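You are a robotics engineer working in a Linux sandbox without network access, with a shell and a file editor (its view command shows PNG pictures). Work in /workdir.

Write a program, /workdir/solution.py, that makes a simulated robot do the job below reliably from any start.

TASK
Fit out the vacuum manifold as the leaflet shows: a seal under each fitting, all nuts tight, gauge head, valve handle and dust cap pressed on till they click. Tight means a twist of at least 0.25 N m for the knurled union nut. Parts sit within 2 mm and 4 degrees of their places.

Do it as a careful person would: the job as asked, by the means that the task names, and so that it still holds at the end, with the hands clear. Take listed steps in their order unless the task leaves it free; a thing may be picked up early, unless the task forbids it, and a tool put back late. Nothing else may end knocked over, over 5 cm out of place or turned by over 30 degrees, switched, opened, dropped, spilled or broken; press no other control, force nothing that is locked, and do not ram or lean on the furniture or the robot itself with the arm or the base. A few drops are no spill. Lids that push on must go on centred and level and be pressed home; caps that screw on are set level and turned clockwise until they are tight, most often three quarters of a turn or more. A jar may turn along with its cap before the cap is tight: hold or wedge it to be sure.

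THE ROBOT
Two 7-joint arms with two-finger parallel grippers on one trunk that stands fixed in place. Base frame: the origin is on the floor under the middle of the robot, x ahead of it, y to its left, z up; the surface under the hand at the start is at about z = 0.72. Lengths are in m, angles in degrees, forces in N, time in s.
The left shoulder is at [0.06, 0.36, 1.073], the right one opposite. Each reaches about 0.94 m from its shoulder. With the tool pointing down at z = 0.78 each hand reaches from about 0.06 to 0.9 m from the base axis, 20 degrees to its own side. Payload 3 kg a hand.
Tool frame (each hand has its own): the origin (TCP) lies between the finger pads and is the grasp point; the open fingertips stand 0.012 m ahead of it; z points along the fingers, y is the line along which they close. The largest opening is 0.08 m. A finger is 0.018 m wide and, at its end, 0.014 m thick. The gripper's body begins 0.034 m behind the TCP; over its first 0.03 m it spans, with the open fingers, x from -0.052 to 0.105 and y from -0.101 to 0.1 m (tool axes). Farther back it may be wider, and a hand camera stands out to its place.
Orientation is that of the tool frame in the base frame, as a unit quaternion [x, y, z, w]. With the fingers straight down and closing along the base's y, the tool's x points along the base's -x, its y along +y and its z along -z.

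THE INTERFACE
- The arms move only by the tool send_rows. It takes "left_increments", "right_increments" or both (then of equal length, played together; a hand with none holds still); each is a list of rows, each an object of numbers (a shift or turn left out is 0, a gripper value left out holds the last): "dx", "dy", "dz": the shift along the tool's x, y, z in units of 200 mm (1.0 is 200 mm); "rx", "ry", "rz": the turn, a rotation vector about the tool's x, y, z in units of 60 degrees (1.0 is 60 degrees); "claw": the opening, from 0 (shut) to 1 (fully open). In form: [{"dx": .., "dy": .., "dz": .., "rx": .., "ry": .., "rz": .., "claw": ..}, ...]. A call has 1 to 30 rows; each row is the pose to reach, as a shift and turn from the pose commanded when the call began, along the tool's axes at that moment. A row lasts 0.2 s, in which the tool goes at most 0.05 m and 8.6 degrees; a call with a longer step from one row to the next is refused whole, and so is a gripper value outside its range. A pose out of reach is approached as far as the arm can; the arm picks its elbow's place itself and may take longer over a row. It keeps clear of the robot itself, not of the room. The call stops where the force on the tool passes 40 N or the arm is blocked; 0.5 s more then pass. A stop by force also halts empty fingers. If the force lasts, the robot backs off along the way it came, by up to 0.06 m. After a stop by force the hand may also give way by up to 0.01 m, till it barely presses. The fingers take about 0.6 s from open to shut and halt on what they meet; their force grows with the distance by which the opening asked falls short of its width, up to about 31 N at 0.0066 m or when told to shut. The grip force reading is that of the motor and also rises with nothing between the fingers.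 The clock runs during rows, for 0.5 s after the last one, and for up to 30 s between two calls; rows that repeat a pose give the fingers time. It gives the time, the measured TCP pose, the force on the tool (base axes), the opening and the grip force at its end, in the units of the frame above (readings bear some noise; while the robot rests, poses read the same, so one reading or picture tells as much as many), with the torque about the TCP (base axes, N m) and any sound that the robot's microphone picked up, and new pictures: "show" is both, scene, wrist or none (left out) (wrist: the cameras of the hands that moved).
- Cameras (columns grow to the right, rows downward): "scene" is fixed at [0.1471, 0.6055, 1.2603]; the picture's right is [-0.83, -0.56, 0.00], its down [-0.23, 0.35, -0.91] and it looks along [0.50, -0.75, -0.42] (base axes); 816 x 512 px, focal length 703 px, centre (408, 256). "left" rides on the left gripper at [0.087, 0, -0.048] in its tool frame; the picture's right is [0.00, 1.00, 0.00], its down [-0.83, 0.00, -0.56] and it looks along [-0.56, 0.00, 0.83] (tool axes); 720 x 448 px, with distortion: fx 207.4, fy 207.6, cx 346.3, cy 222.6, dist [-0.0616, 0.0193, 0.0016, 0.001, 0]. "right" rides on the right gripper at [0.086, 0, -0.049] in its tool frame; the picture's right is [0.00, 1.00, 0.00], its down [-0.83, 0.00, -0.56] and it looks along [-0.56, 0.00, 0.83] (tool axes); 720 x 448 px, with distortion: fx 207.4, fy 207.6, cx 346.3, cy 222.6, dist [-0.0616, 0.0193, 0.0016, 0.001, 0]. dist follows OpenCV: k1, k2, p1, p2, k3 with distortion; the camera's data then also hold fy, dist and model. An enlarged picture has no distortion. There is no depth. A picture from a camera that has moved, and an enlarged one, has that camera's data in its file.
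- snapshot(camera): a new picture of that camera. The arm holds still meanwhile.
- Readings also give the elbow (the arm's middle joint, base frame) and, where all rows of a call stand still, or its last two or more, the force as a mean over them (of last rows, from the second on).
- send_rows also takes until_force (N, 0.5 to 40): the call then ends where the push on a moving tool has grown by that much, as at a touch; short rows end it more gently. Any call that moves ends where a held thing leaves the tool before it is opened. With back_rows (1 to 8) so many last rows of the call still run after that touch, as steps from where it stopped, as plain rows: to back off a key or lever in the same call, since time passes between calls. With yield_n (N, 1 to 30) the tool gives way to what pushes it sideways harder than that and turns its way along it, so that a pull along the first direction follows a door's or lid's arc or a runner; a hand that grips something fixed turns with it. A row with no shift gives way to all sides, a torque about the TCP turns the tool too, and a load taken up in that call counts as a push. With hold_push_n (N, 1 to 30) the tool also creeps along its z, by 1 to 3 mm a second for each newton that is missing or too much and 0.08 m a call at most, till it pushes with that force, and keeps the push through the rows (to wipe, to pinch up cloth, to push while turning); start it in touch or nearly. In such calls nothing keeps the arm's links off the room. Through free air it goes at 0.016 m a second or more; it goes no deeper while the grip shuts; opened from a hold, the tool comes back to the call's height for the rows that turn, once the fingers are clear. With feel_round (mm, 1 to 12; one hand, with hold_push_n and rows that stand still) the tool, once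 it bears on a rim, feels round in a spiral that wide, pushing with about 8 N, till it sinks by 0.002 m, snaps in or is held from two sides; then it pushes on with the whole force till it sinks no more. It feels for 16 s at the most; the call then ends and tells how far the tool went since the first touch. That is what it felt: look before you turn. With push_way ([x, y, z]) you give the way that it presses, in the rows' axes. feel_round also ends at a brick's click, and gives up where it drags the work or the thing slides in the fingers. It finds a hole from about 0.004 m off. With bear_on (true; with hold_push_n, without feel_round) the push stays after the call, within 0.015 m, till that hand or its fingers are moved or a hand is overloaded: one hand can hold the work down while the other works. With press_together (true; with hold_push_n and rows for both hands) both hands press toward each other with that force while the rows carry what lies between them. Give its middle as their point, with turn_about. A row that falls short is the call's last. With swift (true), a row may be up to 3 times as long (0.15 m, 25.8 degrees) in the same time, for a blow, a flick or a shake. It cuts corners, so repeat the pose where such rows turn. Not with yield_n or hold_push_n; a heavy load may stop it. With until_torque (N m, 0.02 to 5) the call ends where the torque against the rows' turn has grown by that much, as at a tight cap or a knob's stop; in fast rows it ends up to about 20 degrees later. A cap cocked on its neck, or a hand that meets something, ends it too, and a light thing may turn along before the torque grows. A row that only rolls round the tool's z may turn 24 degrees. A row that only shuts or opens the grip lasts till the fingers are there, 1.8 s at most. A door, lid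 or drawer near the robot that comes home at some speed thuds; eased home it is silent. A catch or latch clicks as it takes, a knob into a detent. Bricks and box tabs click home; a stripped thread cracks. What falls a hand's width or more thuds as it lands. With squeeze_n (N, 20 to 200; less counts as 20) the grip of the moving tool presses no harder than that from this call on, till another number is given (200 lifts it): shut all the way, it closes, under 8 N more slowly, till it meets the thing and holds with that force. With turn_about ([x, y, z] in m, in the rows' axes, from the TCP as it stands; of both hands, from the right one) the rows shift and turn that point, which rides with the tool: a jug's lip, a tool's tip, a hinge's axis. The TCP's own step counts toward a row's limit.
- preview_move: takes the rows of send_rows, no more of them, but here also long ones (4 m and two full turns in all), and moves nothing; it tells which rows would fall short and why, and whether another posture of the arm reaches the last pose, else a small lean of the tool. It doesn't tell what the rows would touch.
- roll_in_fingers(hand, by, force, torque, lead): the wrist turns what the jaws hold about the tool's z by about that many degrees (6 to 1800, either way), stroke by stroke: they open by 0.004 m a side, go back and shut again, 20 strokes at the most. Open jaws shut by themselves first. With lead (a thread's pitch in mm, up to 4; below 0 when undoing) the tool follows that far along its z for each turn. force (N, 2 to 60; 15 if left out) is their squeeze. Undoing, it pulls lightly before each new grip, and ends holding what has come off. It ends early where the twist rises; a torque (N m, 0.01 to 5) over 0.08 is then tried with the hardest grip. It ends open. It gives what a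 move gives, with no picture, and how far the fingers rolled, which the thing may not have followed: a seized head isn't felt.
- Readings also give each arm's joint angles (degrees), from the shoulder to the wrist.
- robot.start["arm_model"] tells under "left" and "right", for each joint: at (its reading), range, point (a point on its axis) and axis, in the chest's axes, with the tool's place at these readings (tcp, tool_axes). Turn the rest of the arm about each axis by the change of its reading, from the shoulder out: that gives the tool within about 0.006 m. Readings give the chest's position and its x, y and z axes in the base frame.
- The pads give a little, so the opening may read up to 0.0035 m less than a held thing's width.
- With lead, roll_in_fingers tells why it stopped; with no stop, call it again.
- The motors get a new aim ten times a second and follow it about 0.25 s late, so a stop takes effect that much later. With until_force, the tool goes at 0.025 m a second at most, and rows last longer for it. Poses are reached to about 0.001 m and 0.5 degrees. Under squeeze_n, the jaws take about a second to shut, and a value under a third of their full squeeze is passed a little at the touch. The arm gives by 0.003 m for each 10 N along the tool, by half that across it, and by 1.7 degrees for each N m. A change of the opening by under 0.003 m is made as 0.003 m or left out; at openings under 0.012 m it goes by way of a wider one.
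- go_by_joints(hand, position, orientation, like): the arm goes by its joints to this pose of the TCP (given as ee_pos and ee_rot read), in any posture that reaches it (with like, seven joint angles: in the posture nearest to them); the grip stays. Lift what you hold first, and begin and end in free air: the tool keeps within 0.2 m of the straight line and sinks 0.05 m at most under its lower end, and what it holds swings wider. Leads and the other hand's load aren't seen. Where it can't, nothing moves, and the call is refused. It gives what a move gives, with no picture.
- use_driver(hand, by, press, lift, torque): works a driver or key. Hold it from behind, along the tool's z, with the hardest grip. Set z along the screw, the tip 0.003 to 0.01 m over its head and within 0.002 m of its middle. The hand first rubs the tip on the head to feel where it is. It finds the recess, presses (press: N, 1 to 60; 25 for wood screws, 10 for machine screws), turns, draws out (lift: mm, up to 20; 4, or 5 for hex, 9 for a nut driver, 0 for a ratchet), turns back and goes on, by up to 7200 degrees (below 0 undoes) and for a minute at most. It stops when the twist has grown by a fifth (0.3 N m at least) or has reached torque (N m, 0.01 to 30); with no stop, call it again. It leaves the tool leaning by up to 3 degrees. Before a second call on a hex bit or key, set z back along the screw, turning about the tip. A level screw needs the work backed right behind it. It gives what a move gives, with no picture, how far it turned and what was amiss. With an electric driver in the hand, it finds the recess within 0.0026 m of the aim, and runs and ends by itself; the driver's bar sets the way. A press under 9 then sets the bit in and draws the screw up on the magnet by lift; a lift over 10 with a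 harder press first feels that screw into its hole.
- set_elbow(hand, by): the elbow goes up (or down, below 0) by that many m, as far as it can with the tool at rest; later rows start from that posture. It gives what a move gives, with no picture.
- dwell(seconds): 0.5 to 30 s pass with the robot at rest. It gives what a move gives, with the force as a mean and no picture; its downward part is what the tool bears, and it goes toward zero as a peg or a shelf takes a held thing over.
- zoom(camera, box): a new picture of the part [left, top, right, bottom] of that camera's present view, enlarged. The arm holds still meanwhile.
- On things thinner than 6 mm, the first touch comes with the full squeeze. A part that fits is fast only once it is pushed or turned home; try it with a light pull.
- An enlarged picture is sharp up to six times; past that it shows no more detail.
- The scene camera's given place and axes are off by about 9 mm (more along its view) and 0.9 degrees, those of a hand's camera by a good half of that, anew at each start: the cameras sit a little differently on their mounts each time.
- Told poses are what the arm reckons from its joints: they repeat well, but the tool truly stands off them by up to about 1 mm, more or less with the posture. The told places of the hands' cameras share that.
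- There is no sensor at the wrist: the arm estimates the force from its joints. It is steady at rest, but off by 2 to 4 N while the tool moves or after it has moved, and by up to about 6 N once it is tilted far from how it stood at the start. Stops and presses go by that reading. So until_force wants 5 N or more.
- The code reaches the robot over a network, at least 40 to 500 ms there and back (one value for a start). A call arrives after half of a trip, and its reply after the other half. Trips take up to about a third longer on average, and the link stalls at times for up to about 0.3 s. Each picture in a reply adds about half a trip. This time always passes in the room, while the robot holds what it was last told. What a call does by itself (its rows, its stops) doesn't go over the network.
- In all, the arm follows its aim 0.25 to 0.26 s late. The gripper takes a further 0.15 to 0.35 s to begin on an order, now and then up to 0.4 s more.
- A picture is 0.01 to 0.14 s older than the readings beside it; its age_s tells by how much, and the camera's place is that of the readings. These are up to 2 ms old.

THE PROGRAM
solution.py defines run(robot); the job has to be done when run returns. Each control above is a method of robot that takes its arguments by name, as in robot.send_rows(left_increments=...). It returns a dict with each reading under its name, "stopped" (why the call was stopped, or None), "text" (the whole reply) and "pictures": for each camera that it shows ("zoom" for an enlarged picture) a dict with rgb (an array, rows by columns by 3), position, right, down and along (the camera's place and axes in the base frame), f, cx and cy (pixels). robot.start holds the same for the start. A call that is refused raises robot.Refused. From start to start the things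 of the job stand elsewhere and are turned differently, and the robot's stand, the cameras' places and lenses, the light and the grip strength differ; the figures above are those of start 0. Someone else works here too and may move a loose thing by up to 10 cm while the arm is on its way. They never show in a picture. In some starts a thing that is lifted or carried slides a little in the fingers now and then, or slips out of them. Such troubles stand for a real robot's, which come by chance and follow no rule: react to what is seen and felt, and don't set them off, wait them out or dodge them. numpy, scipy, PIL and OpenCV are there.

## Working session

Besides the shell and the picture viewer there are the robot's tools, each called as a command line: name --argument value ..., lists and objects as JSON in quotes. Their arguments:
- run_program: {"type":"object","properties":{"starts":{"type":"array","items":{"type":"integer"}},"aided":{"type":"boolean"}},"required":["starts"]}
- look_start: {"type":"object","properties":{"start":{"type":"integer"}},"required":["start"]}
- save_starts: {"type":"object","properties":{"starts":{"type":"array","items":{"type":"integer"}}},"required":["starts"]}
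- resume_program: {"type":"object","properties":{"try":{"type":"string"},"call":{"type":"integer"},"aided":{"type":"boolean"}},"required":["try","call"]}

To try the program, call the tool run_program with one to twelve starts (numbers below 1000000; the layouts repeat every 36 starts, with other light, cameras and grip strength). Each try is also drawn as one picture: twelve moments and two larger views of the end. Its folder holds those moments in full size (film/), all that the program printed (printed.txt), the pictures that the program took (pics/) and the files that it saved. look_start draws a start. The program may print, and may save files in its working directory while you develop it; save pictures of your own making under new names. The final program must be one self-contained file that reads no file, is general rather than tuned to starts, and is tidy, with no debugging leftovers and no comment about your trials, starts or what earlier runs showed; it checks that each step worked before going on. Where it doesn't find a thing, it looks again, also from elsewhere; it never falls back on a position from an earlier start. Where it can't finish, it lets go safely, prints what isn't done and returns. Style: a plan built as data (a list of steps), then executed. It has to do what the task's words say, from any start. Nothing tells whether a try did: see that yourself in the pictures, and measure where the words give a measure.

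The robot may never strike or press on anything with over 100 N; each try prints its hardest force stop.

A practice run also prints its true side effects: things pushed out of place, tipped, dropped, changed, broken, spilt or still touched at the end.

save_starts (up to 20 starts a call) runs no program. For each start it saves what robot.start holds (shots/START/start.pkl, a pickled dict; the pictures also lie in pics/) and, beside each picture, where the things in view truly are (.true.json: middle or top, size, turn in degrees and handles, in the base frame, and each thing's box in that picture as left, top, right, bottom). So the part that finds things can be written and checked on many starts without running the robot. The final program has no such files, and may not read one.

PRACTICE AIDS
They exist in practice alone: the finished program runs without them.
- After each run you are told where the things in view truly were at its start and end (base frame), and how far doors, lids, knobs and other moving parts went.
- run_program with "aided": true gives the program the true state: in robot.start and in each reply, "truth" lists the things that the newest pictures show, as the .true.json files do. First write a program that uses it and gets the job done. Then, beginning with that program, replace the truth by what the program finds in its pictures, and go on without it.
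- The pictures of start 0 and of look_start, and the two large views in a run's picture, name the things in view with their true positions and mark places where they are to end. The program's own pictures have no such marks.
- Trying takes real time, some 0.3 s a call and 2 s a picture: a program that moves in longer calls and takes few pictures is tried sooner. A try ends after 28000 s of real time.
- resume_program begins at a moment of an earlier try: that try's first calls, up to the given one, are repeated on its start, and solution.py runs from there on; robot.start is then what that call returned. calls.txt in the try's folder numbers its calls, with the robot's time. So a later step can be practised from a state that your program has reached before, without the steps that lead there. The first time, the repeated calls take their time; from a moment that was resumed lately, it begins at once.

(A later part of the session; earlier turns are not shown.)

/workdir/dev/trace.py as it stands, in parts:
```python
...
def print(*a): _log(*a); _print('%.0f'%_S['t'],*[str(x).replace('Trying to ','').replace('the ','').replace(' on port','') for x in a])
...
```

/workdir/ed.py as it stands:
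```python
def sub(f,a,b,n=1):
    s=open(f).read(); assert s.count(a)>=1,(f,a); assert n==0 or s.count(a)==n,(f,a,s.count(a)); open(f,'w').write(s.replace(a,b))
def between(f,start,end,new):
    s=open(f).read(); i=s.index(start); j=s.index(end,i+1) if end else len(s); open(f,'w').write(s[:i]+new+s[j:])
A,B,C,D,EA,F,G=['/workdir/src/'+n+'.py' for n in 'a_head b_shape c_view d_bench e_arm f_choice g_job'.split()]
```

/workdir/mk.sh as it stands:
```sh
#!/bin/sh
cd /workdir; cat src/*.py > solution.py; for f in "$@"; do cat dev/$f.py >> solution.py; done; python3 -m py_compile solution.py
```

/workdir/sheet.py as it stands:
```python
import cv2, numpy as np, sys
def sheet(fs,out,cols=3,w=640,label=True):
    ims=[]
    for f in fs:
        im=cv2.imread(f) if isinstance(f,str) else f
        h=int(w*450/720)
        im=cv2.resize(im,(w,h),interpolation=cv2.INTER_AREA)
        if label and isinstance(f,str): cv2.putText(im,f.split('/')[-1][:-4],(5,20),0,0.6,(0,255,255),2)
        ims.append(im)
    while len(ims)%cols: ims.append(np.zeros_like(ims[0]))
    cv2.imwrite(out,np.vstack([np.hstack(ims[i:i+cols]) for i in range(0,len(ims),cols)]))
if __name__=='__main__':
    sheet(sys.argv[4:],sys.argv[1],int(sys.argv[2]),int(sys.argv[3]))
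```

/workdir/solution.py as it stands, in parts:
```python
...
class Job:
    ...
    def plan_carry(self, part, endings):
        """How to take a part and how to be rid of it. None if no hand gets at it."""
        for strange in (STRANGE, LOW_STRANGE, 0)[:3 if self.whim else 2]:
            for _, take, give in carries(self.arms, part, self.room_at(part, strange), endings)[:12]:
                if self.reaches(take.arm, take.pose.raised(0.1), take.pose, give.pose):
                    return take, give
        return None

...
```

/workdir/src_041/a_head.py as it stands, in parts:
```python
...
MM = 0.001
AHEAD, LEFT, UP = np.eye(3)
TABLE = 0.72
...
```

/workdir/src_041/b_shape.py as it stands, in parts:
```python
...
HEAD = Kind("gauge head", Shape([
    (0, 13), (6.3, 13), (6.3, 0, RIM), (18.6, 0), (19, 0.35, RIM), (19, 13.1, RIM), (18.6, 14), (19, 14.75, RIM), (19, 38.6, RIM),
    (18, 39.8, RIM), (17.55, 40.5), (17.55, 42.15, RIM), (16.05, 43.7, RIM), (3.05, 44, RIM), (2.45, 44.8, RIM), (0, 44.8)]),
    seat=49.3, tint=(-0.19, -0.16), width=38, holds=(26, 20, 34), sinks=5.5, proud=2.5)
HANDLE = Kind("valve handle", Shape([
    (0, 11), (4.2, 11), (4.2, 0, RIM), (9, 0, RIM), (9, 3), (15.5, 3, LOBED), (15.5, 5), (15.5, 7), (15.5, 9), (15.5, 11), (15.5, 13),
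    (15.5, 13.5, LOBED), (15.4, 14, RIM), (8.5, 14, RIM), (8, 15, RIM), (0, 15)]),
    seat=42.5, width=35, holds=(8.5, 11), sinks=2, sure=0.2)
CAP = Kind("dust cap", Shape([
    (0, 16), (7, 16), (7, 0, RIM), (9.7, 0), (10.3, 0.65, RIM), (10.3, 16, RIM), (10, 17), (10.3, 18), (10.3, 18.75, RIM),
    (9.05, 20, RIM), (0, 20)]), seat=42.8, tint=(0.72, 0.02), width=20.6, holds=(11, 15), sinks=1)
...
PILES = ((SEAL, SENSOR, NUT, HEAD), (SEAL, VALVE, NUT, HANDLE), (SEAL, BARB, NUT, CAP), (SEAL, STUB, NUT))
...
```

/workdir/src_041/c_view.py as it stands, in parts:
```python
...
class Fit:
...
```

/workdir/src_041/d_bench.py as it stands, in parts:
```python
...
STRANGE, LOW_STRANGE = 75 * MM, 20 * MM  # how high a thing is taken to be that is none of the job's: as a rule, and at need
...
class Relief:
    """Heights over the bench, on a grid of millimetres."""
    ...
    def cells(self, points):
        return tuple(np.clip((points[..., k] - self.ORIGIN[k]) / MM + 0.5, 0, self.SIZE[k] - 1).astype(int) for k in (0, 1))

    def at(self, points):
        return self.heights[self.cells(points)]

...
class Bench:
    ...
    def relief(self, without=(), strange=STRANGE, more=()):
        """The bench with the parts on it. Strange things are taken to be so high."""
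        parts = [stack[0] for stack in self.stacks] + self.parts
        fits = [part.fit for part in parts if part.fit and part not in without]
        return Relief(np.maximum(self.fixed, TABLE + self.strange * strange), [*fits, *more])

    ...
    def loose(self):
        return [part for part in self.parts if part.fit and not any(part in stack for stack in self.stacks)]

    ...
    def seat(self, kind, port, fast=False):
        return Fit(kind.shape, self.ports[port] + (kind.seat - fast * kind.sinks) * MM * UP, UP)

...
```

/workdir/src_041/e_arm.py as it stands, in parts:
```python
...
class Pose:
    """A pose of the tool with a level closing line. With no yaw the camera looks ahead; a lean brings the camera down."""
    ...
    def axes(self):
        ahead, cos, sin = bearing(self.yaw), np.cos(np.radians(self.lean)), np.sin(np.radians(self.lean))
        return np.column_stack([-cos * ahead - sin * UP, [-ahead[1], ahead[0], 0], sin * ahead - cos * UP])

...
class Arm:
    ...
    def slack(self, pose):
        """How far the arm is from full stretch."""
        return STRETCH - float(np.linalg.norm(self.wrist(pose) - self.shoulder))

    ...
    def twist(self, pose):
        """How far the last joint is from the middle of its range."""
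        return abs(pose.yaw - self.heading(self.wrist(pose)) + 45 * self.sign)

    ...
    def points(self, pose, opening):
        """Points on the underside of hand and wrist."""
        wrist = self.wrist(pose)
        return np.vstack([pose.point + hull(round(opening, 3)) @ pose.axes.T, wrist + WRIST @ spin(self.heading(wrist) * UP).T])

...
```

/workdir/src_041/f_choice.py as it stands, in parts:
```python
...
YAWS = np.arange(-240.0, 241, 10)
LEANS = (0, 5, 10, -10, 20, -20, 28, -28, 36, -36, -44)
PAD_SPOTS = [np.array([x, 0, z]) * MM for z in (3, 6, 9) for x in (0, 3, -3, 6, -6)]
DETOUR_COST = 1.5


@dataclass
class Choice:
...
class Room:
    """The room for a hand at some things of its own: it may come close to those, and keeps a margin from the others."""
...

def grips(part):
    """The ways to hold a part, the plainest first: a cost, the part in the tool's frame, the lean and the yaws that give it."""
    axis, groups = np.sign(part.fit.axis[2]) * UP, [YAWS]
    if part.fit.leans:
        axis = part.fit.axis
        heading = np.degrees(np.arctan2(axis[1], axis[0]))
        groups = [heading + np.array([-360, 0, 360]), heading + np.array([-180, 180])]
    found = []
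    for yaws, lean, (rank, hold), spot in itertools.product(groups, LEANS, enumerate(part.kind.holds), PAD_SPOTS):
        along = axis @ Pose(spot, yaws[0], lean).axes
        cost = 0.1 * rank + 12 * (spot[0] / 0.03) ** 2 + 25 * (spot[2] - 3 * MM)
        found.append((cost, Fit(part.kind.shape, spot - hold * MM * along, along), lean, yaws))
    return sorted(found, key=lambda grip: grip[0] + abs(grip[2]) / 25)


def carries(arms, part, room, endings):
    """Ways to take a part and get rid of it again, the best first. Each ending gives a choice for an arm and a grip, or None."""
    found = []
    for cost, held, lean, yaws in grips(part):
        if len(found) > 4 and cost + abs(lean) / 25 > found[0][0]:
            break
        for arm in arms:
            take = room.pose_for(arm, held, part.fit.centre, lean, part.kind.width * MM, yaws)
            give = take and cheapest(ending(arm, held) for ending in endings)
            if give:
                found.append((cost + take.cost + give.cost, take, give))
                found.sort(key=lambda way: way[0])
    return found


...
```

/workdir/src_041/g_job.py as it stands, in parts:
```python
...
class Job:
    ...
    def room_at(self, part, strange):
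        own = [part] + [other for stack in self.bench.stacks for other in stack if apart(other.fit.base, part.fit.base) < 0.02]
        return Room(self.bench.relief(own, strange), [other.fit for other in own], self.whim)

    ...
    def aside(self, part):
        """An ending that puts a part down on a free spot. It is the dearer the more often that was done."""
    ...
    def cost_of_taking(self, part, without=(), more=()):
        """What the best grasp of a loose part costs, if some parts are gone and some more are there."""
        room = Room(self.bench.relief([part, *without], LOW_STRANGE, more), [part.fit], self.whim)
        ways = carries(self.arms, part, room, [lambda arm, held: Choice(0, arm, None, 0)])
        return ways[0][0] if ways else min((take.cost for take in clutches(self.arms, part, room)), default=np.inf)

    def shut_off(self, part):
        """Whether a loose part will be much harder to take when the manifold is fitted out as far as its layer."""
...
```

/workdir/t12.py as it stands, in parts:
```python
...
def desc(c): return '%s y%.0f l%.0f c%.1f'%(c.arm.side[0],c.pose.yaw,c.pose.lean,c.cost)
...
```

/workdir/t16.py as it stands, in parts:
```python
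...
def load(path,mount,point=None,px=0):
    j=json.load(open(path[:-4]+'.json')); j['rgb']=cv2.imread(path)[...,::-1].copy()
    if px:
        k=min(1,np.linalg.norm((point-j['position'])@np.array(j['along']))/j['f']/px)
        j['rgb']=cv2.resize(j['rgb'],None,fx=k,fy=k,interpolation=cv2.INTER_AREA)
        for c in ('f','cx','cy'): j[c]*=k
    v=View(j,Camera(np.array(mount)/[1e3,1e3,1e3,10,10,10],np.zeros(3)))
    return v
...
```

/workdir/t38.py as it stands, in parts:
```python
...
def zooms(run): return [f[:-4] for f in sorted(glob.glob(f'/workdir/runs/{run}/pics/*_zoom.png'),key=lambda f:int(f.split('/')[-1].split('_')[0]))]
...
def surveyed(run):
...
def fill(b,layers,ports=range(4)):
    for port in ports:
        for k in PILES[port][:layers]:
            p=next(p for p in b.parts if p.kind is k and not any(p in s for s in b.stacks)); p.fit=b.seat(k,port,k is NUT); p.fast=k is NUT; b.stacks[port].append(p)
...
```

View /workdir/v/a.png

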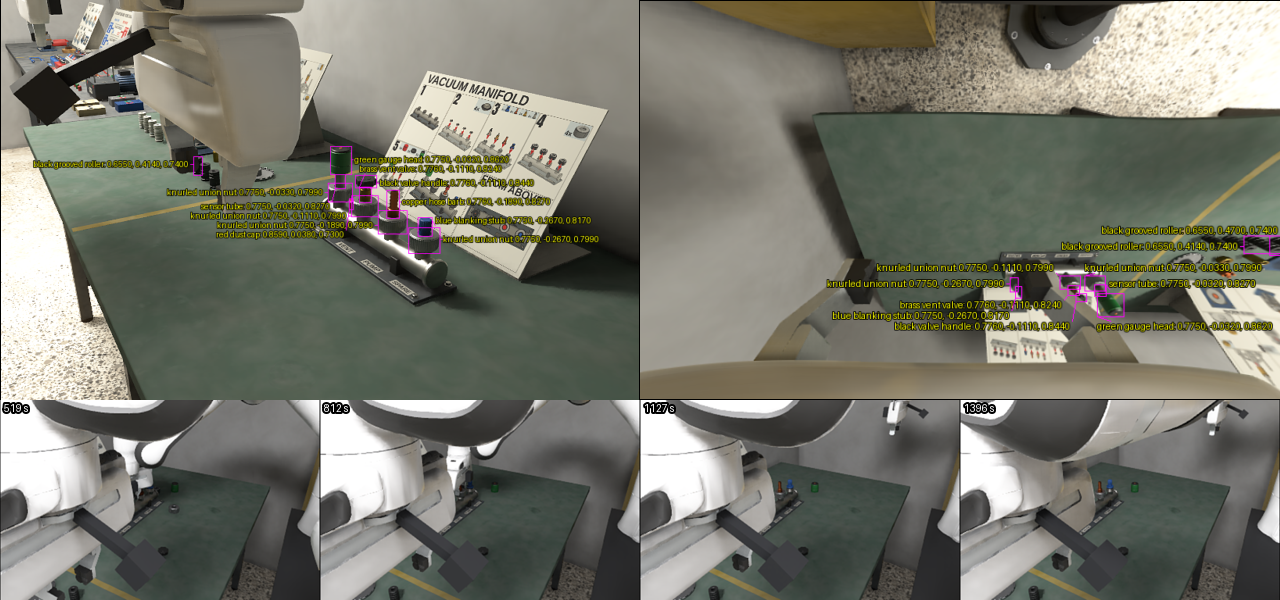

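```bash
cd /workdir && cat > t43.py <<'E'
from t38 import *
run='041_start138'; j=surveyed(run); b=j.bench
cap=next(p for p in b.parts if p.kind is CAP); print(cap.fit.base,'shut_off',j.shut_off(cap))
full=[b.seat(k,port) for port,ks in enumerate(PILES) for k in ks]
for gone in ([],b.loose()): print('now %.2f full %.2f'%(j.cost_of_taking(cap,gone),j.cost_of_taking(cap,gone,full)))
def show(tag):
    for strange in (STRANGE,LOW_STRANGE,0):
        W=carries(j.arms,cap,j.room_at(cap,strange),[j.aside(cap)])
        print(tag,strange,len(W),[(desc(t),'sl %.0f tw %.0f'%(t.arm.slack(t.pose)/MM,t.arm.twist(t.pose)),desc(g)) for _,t,g in W[:3]])
show('start')
keep=cap.fit; fill(b,3); 
for port,k in ((0,HEAD),(1,HANDLE)):
    p=next(p for p in b.parts if p.kind is k); p.fit=b.seat(k,port,True); b.stacks[port].append(p)
show('end')
im=np.dstack([b.strange*200,np.clip((b.relief(strange=0).heights-0.72)*2000,0,255),0*b.fixed]).astype(np.uint8)
cv2.imwrite('v/a.png',im[450:950,600:1400][::-1,::-1])
E
python3 t43.py; awk '$2>1080 && $2<1330' runs/041_start138/calls.txt | awk '{print $4}' | uniq -c | awk '{printf "%s×%s ",$2,$1}' | cut -c1-900; echo; grep -c preview runs/041_start138/calls.txt; grep -c preview runs/041_start135/calls.txt; for r in runs/*_start30 runs/*_start66 runs/*_start102; do echo $r; grep -h "carry dust cap" $r/trace.txt 2>/dev/null | cut -c1-150; done
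```

```text
[0.8602 0.0371 0.72  ] shut_off False
now inf full inf
now inf full inf
start 0.075 0 []
start 0.02 0 []
start 0 0 []
end 0.075 0 []
end 0.02 0 []
end 0 0 []
send_rows×1 zoom×1 send_rows×1 zoom×1 send_rows×1 zoom×1 send_rows×1 zoom×1 send_rows×2 zoom×1 send_rows×1 zoom×1 send_rows×1 zoom×1 send_rows×2 zoom×1 send_rows×1 zoom×1 set_elbow×1 send_rows×1 zoom×1 send_rows×1 zoom×1 send_rows×1 zoom×1 send_rows×1 zoom×1 send_rows×1 go_by_joints×1 send_rows×1 zoom×1 send_rows×1 zoom×1 send_rows×1 zoom×1 send_rows×1 go_by_joints×1 send_rows×1 zoom×1 send_rows×1 zoom×1 send_rows×1 zoom×1 set_elbow×1 send_rows×1 zoom×1 send_rows×1 zoom×1 send_rows×1 zoom×1 send_rows×1 zoom×1 send_rows×1 zoom×1 send_rows×1 zoom×1 send_rows×1 go_by_joints×1 send_rows×1 zoom×1 send_rows×1 zoom×1 set_elbow×1 send_rows×1 zoom×1 send_rows×2 zoom×1 send_rows×1 zoom×1 send_rows×1 zoom×1 send_rows×1 zoom×1 send_rows×1 zoom×1 send_rows×1 zoom×1 send_rows×2 zoom×1 send_rows×1 zoom×1 send_rows×1 zoom×1 

19
19
runs/008_start30
runs/026_start66
 953.3  carry dust cap [861.6  37.  720. ] ax [0. 0. 1.] NONE call 607
 964.8  carry dust cap [860.3  36.5 740. ] ax [ 0.  0. -1.] NONE call 611
 976.0  carry dust cap [861.2  36.8 720. ] ax [0. 0. 1.] NONE call 615
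1159.6  carry dust cap [861.3  37.2 720. ] ax [0. 0. 1.] NONE call 687
1301.1  carry dust cap [860.4  37.7 720. ] ax [0. 0. 1.] NONE call 740
1314.2  carry dust cap [851.1  31.6 730.3] ax [0.9 0.4 0. ] NONE call 744
1321.8  carry dust cap [860.1  36.5 740. ] ax [ 0.  0. -1.] NONE call 748
1509.2  carry dust cap [861.4  36.8 720. ] ax [0. 0. 1.] NONE call 817
1521.7  carry dust cap [851.   31.  730.3] ax [0.9 0.5 0. ] NONE call 821
1542.1  carry dust cap [858.7  35.9 740. ] ax [ 0.  0. -1.] NONE call 828
runs/027_start102
 113.9  carry dust cap [859.3  37.9 720. ] ax [0. 0. 1.] l y0 l28 c2.1 > ASIDE l y0 l28 c2.6 held [ 8.3  0.  13.4] call 46
1117.4  carry dust cap [625. 130. 720.] ax [0. 0. 1.] r y10 l0 c0.0 > r y0 l-0 c0.0 held [0. 0. 4.] call 693
1140.5  carry dust cap [629.1 129.4 719.3] ax [0. 0. 1.] r y10 l0 c0.0 > r y0 l-0 c0.0 held [0. 0. 7.] call 701
```

```bash
cd /workdir && awk '$2>700 && $2<860' runs/041_start140/calls.txt | awk '$4!="send_rows"{printf "%s:%s:%s ",$1,$2,$4}' | cut -c1-900; echo; cat > t44.py <<'E'
from t38 import *
from sheet import sheet
run='041_start140'; Z=zooms(run); T=[float(l.split()[1]) for l in open(f'runs/{run}/calls.txt') if 'zoom' in l]
for z,t in zip(Z,T):
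    if 690<t<860: print(z[-8:-5],t,json.load(open(z+'.json'))['position'],end=' | ')
E
python3 t44.py
```

```text
434:701.3:zoom 435:702.6:set_elbow 437:705.0:zoom 438:706.3:set_elbow 440:709.7:zoom 442:712.4:zoom 444:715.4:zoom 447:728.1:zoom 449:731.2:zoom 451:733.8:zoom 454:774.3:zoom 455:775.5:preview_move 457:778.5:zoom 465:791.1:zoom 466:791.3:zoom 472:799.8:zoom 473:800.5:preview_move 

477 698.3 [0.5603, -0.5008, 1.0988] | 479 701.3 [0.7608, -0.5013, 1.0991] | 482 705.0 [0.9001, -0.4864, 1.1002] | 485 709.7 [0.8956, -0.2094, 1.0988] | 487 712.4 [0.7602, -0.1919, 1.099] | 489 715.4 [0.5608, -0.1924, 1.0992] | 492 728.1 [0.5611, 0.1194, 1.099] | 495 731.2 [0.7611, 0.1196, 1.0995] | 497 733.8 [0.882, 0.1482, 1.0998] | 501 774.3 [0.6535, -0.3844, 1.0088] | 504 778.5 [0.6791, -0.3687, 0.8154] | 512 791.1 [0.6379, -0.1909, 0.9436] | 513 791.3 [0.6379, -0.1909, 0.9437] | 519 799.8 [0.64, -0.1893, 0.8944] | 
```

```bash
cd /workdir && cat > t45.py <<'E'
from t38 import *
run=sys.argv[1]; j=surveyed(run); b=j.bench
cap=next(p for p in b.parts if p.kind is CAP); print(cap.fit.base)
x,y=Relief().cells(cap.fit.base); print('board starts x',0.15+np.flatnonzero(b.fixed[700:,y-30]>TABLE+MM)[0]*MM+0.7,'ends y',-0.95+np.flatnonzero(b.fixed[800,:1200]>TABLE+MM)[-1]*MM)
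for tag,gone in (('all',[cap]),('alone',b.loose())):
    room=Room(b.relief(gone,LOW_STRANGE),[cap.fit]); R=room.reliefs[0]; res=[]
    for lean in range(0,50,4):
        for hold,spot in itertools.product((11,15),PAD_SPOTS):
            al=UP@Pose(spot,0,lean).axes; held=Fit(CAP.shape,spot-hold*MM*al,al)
            for yaw in range(-180,181,5):
                pose=Pose(cap.fit.centre-Pose(UP,yaw,lean).axes@held.centre,yaw,lean); arm=j.left
                sl=arm.slack(pose)
                if sl<-0.005 or arm.twist(pose)>150: continue
                P=arm.points(pose,0.0266); g=P[:,2]-R.at(P); k=g.argmin()
                res.append((min(g[k]-1.5*MM,sl-2*MM)/MM,lean,yaw,hold,(spot/MM).round().tolist(),round(sl/MM),((P[k]-pose.point)@pose.axes/MM).round().tolist(),P[k].round(3).tolist()))
    res.sort(key=lambda r:-r[0]); seen_=set()
    for r in res:
        if (r[1],) not in seen_ and len(seen_)<6: seen_.add((r[1],)); print(tag,'%.1f'%r[0],*r[1:])
E
timeout 500 python3 t45.py 041_start138 > v/t45.txt & cat > t44.py <<'E'
from t38 import *
from sheet import sheet
run='041_start140'; Z=zooms(run); T=[float(l.split()[1]) for l in open(f'runs/{run}/calls.txt') if 'zoom' in l]
S=[(z,t) for z,t in zip(Z,T) if 590<t<680]
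for z,t in S: print(z[-8:-5],t,json.load(open(z+'.json'))['position'],end=' | ')
sheet([z+'.png' for z,t in S[:6]],'v/a.png',3,400)
E
python3 t44.py; awk '$2>600 && $2<650' runs/041_start140/calls.txt | awk '{printf "%s:%s ",$2,$4}'; wait; echo; cat v/t45.txt
```

```text
431 600.3 [0.7831, -0.1749, 0.8827] | 434 606.6 [0.4881, -0.2547, 1.0101] | 438 610.5 [0.5125, -0.2547, 0.8166] | 447 622.6 [0.6134, -0.1901, 0.9154] | 449 625.3 [0.6134, -0.1899, 0.9531] | 451 628.2 [0.593, -0.2008, 1.0995] | 453 637.7 [0.815, -0.2012, 1.0987] | 456 647.6 [0.3383, -0.5004, 1.0989] | 458 650.6 [0.5387, -0.5009, 1.0987] | 460 653.7 [0.7252, -0.495, 1.0988] | 462 657.4 [0.7205, -0.1994, 1.0989] | 464 660.5 [0.5387, -0.1913, 1.0986] | 466 663.5 [0.3391, -0.1911, 1.0987] | 469 671.2 [0.3387, 0.1192, 1.099] | 471 674.4 [0.5395, 0.1194, 1.0988] | 473 677.2 [0.7053, 0.1365, 1.099] | 600.3:send_rows 600.3:zoom 601.8:send_rows 606.6:send_rows 606.6:zoom 607.6:preview_move 610.5:send_rows 610.5:zoom 612.2:send_rows 613.9:send_rows 614.8:send_rows 616.4:send_rows 618.3:send_rows 619.6:send_rows 620.8:send_rows 622.6:send_rows 622.6:zoom 625.2:send_rows 625.3:zoom 628.2:send_rows 628.2:zoom 637.7:send_rows 637.7:zoom 647.5:send_rows 647.6:zoom 
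[0.8602 0.0371 0.72  ]
board starts x 0.9219999999999999 ends y 0.08499999999999996
all 3.0 32 5 15 [6.0, 0.0, 9.0] 5 [32.0, -62.0, -87.0] [0.793, -0.031, 0.803]
all 0.5 28 5 15 [0.0, 0.0, 9.0] 3 [32.0, -62.0, -81.0] [0.795, -0.031, 0.799]
all -1.9 36 -65 15 [-3.0, 0.0, 9.0] 1 [103.0, -16.0, -49.0] [0.795, 0.139, 0.72]
all -1.9 24 0 15 [-3.0, 0.0, 9.0] 0 [32.0, -69.0, -75.0] [0.794, -0.032, 0.798]
all -4.4 40 -65 15 [6.0, 0.0, 9.0] 1 [103.0, -16.0, -49.0] [0.799, 0.131, 0.717]
all -5.8 20 -5 15 [-6.0, 0.0, 9.0] -4 [32.0, -89.0, -75.0] [0.788, -0.046, 0.801]
alone 3.0 32 5 15 [6.0, 0.0, 9.0] 5 [32.0, -62.0, -87.0] [0.793, -0.031, 0.803]
alone 0.5 28 5 15 [0.0, 0.0, 9.0] 3 [32.0, -62.0, -81.0] [0.795, -0.031, 0.799]
alone -1.9 36 -65 15 [-3.0, 0.0, 9.0] 1 [103.0, -16.0, -49.0] [0.795, 0.139, 0.72]
alone -1.9 24 0 15 [-3.0, 0.0, 9.0] 0 [32.0, -69.0, -75.0] [0.794, -0.032, 0.798]
alone -4.4 40 -65 15 [6.0, 0.0, 9.0] 1 [103.0, -16.0, -49.0] [0.799, 0.131, 0.717]
alone -5.8 20 -5 15 [-6.0, 0.0, 9.0] -4 [32.0, -89.0, -75.0] [0.788, -0.046, 0.801]
```

```bash
cd /workdir && cat > e1.py <<'E'
from ed import *
sub(F,"""LEANS = (0, 5, 10, -10, 20, -20, 28, -28, 36, -36, -44)
""","""LEANS = (0, 5, 10, -10, 20, -20, 28, -28, 36, -36, -44)
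FINE_YAWS, FINE_LEANS = np.arange(-240.0, 241, 5), range(-44, 45, 4)
""")
sub(F,"def grips(part):","def grips(part, fine=False):")
sub(F,"* UP, [YAWS]","* UP, [FINE_YAWS if fine else YAWS]")
sub(F,"itertools.product(groups, LEANS, enumerate(part.kind.holds), PAD_SPOTS):","itertools.product(groups, FINE_LEANS if fine else LEANS, enumerate(part.kind.holds), PAD_SPOTS):")
sub(F,"cost = 0.1 * rank + 12 * (spot[0] / 0.03) ** 2 + 25 * (spot[2] - 3 * MM)","cost = 0.1 * rank + 12 * (spot[0] / 0.03) ** 2 + 25 * (spot[2] - 3 * MM) + 2 * DETOUR_COST * fine")
sub(F,"def carries(arms, part, room, endings):","def carries(arms, part, room, endings, fine=False):")
sub(F,"    for cost, held, lean, yaws in grips(part):","    for cost, held, lean, yaws in grips(part, fine):")
sub(F,"""                found.sort(key=lambda way: way[0])
    return found
""","""                found.sort(key=lambda way: way[0])
    return found if found or fine or part.fit.leans else carries(arms, part, room, endings, fine=True)
""")
E
python3 e1.py && awk 'length>140{print FILENAME": "FNR" "length}' src/*.py; time (timeout 280 python3 t43.py | cut -c1-260) & (sed 's#/workdir/src/#/workdir/src_041/#' vis.py > vis_old.py; timeout 280 python3 t12.py 8 30 | cut -c1-600); wait
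```

```text
[0.8602 0.0371 0.72  ] shut_off True
now 5.88 full inf
now 5.88 full inf
start 0.075 8 [('l y5 l32 c2.2', 'sl 3 tw 74', 'l y0 l32 c2.8'), ('l y5 l28 c3.2', 'sl 3 tw 74', 'l y0 l28 c2.6'), ('l y-175 l-28 c3.5', 'sl 3 tw 106', 'l y-40 l-28 c2.7')]
start 0.02 8 [('l y5 l32 c2.2', 'sl 3 tw 74', 'l y0 l32 c2.8'), ('l y5 l28 c3.2', 'sl 3 tw 74', 'l y0 l28 c2.6'), ('l y-175 l-28 c3.5', 'sl 3 tw 106', 'l y-40 l-28 c2.7')]
start 0 8 [('l y5 l32 c2.2', 'sl 3 tw 74', 'l y0 l32 c2.8'), ('l y5 l28 c3.2', 'sl 3 tw 74', 'l y0 l28 c2.6'), ('l y-175 l-28 c3.5', 'sl 3 tw 106', 'l y-40 l-28 c2.7')]
end 0.075 0 []
end 0.02 0 []
end 0 0 []
8 190s [ 0.825 -0.033] seal: l y0 l0 c0.1 > ASIDE l y0 l0 c1.5 | seal: r y0 l10 c0.4 > 0 r y20 l10 c0.9 | tube: r y0 l0 c0.0 > ASIDE r y0 l0 c1.5 | tube: r y0 l28 c1.1 > ON SEAL r y0 l28 c3.1 | drag [   0. -270.    0.] | tube: r y0 l28 c1.1 > ASIDE r y0 l28 c2.6 | seal: r y-10 l20 c1.1 > 3 r y10 l20 c0.8 | tube: r y0 l10 c0.4 > 0 r y20 l10 c0.8 | barb: l y0 l0 c0.0 > ASIDE l y0 l0 c1.5 | nut: r y0 l0 c0.0 > ASIDE r y0 l0 c1.5 | nut: r y0 l10 c0.4 > 0 r y10 l10 c0.8 | T0 l l28 0..-72 | T1 r l5 96..36 | head: r y0 l10 c0.4 > 0 r y20 l10 c0.7 | cap: l y0 l0 c0.0 > ASIDE l y0 l0 c1.5
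30 44s [ 0.775 -0.033] cap: l y0 l28 c2.0 > ASIDE l y0 l28 c2.6 | barb: r y30 l10 c0.9 > 2 r y0 l10 c0.4 | handle: l y-50 l0 c0.5 > ASIDE l y0 l0 c1.5
real	2m28.172s
user	2m24.967s
sys	0m0.301s
```

```bash
cd /workdir && cp src_041/f_choice.py src/f_choice.py && cat > e1.py <<'E'
from ed import *
sub(F,"""DETOUR_COST = 1.5
""","""DETOUR_COST = 1.5
PLAIN_GRIPS = YAWS, LEANS, PAD_SPOTS, 0.0
FINE_GRIPS = np.arange(-240.0, 241, 5), range(-44, 45, 4), PAD_SPOTS[-5:], 2 * DETOUR_COST  # by the tips, where no plain one fits
""")
sub(F,"def grips(part):","def grips(part, family=PLAIN_GRIPS):")
sub(F,"    axis, groups = np.sign(part.fit.axis[2]) * UP, [YAWS]\n","    all_yaws, leans, spots, surcharge = family\n    axis, groups = np.sign(part.fit.axis[2]) * UP, [all_yaws]\n")
sub(F,"itertools.product(groups, LEANS, enumerate(part.kind.holds), PAD_SPOTS):","itertools.product(groups, leans, enumerate(part.kind.holds), spots):")
sub(F,"cost = 0.1 * rank + 12 *","cost = surcharge + 0.1 * rank + 12 *")
sub(F,"def carries(arms, part, room, endings):","def carries(arms, part, room, endings, family=PLAIN_GRIPS):")
sub(F,"    for cost, held, lean, yaws in grips(part):","    for cost, held, lean, yaws in grips(part, family):")
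sub(F,"""                found.sort(key=lambda way: way[0])
    return found
""","""                found.sort(key=lambda way: way[0])
    return found if found or family is FINE_GRIPS or part.fit.leans else carries(arms, part, room, endings, FINE_GRIPS)
""")
E
python3 e1.py && awk 'length>140{print FILENAME": "FNR" "length}' src/*.py; diff src_041/f_choice.py src/f_choice.py | grep '^>' ; time (timeout 200 python3 t43.py | cut -c1-200 | head -4) & (timeout 200 python3 t12.py 8 | cut -c1-420); wait; ./mk.sh; rm -rf src_042; cp -r src src_042; md5sum solution.py
```

```text
> PLAIN_GRIPS = YAWS, LEANS, PAD_SPOTS, 0.0
> FINE_GRIPS = np.arange(-240.0, 241, 5), range(-44, 45, 4), PAD_SPOTS[-5:], 2 * DETOUR_COST  # by the tips, where no plain one fits
> def grips(part, family=PLAIN_GRIPS):
>     all_yaws, leans, spots, surcharge = family
>     axis, groups = np.sign(part.fit.axis[2]) * UP, [all_yaws]
>     for yaws, lean, (rank, hold), spot in itertools.product(groups, leans, enumerate(part.kind.holds), spots):
>         cost = surcharge + 0.1 * rank + 12 * (spot[0] / 0.03) ** 2 + 25 * (spot[2] - 3 * MM)
> def carries(arms, part, room, endings, family=PLAIN_GRIPS):
>     for cost, held, lean, yaws in grips(part, family):
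>     return found if found or family is FINE_GRIPS or part.fit.leans else carries(arms, part, room, endings, FINE_GRIPS)
[0.8602 0.0371 0.72  ] shut_off True
now 6.43 full inf
now 6.43 full inf
start 0.075 6 [('l y5 l28 c3.2', 'sl 3 tw 74', 'l y0 l28 c2.6'), ('l y-175 l-28 c3.5', 'sl 3 tw 106', 'l y-40 l-28 c2.7'), ('l y5 l32 c3.3', 'sl 4 tw 74', 'l y0 l32 c2.8')]
8 150s [ 0.825 -0.033] seal: l y0 l0 c0.1 > ASIDE l y0 l0 c1.5 | seal: r y0 l10 c0.4 > 0 r y20 l10 c0.9 | tube: r y0 l0 c0.0 > ASIDE r y0 l0 c1.5 | tube: r y0 l28 c1.1 > ON SEAL r y0 l28 c3.1 | drag [   0. -270.    0.] | tube: r y0 l28 c1.1 > ASIDE r y0 l28 c2.6 | seal: r y-10 l20 c1.1 > 3 r y10 l20 c0.8 | tube: r y0 l10 c0.4 > 0 r y20 l10 c0.8 | barb: l y0 l0 c0.0 > ASIDE l y0 l0 c1.5 | nut: r y0 l0 c0.0 > ASIDE r y
cf64fa4b8c334979084f871dcd1e0c4a  solution.py
real	1m12.263s
user	1m10.547s
sys	0m0.337s
```

```bash
cd /workdir && cat > e1.py <<'E'
from ed import *
sub(F,"PLAIN_GRIPS = YAWS, LEANS, PAD_SPOTS, 0.0\n","PLAIN_GRIPS = YAWS, LEANS, 0.0\n")
sub(F,"range(-44, 45, 4), PAD_SPOTS[-5:], 2 * DETOUR_COST  # by the tips, where no plain one fits","range(-44, 45, 4), 2 * DETOUR_COST  # for where no plain one fits")
sub(F,"all_yaws, leans, spots, surcharge = family","all_yaws, leans, surcharge = family")
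sub(F,"enumerate(part.kind.holds), spots):","enumerate(part.kind.holds), PAD_SPOTS):")
E
python3 e1.py && timeout 100 python3 - <<'E'
from t38 import *
j=surveyed('041_start138'); cap=next(p for p in j.bench.parts if p.kind is CAP)
w=j.plan_carry(cap,[j.aside(cap)]); print(desc(w[0]),desc(w[1]),w[0].held.centre/MM,w[0].opening)
E
./mk.sh; rm -rf src_042; cp -r src src_042; awk 'length>140' solution.py; md5sum solution.py
```

```text
l y5 l32 c2.2 l y0 l32 c2.8 [ 8.6496  0.     10.2402] 0.030600000000000002
3682bb436171bf1309ea3596230b7816  solution.py
```

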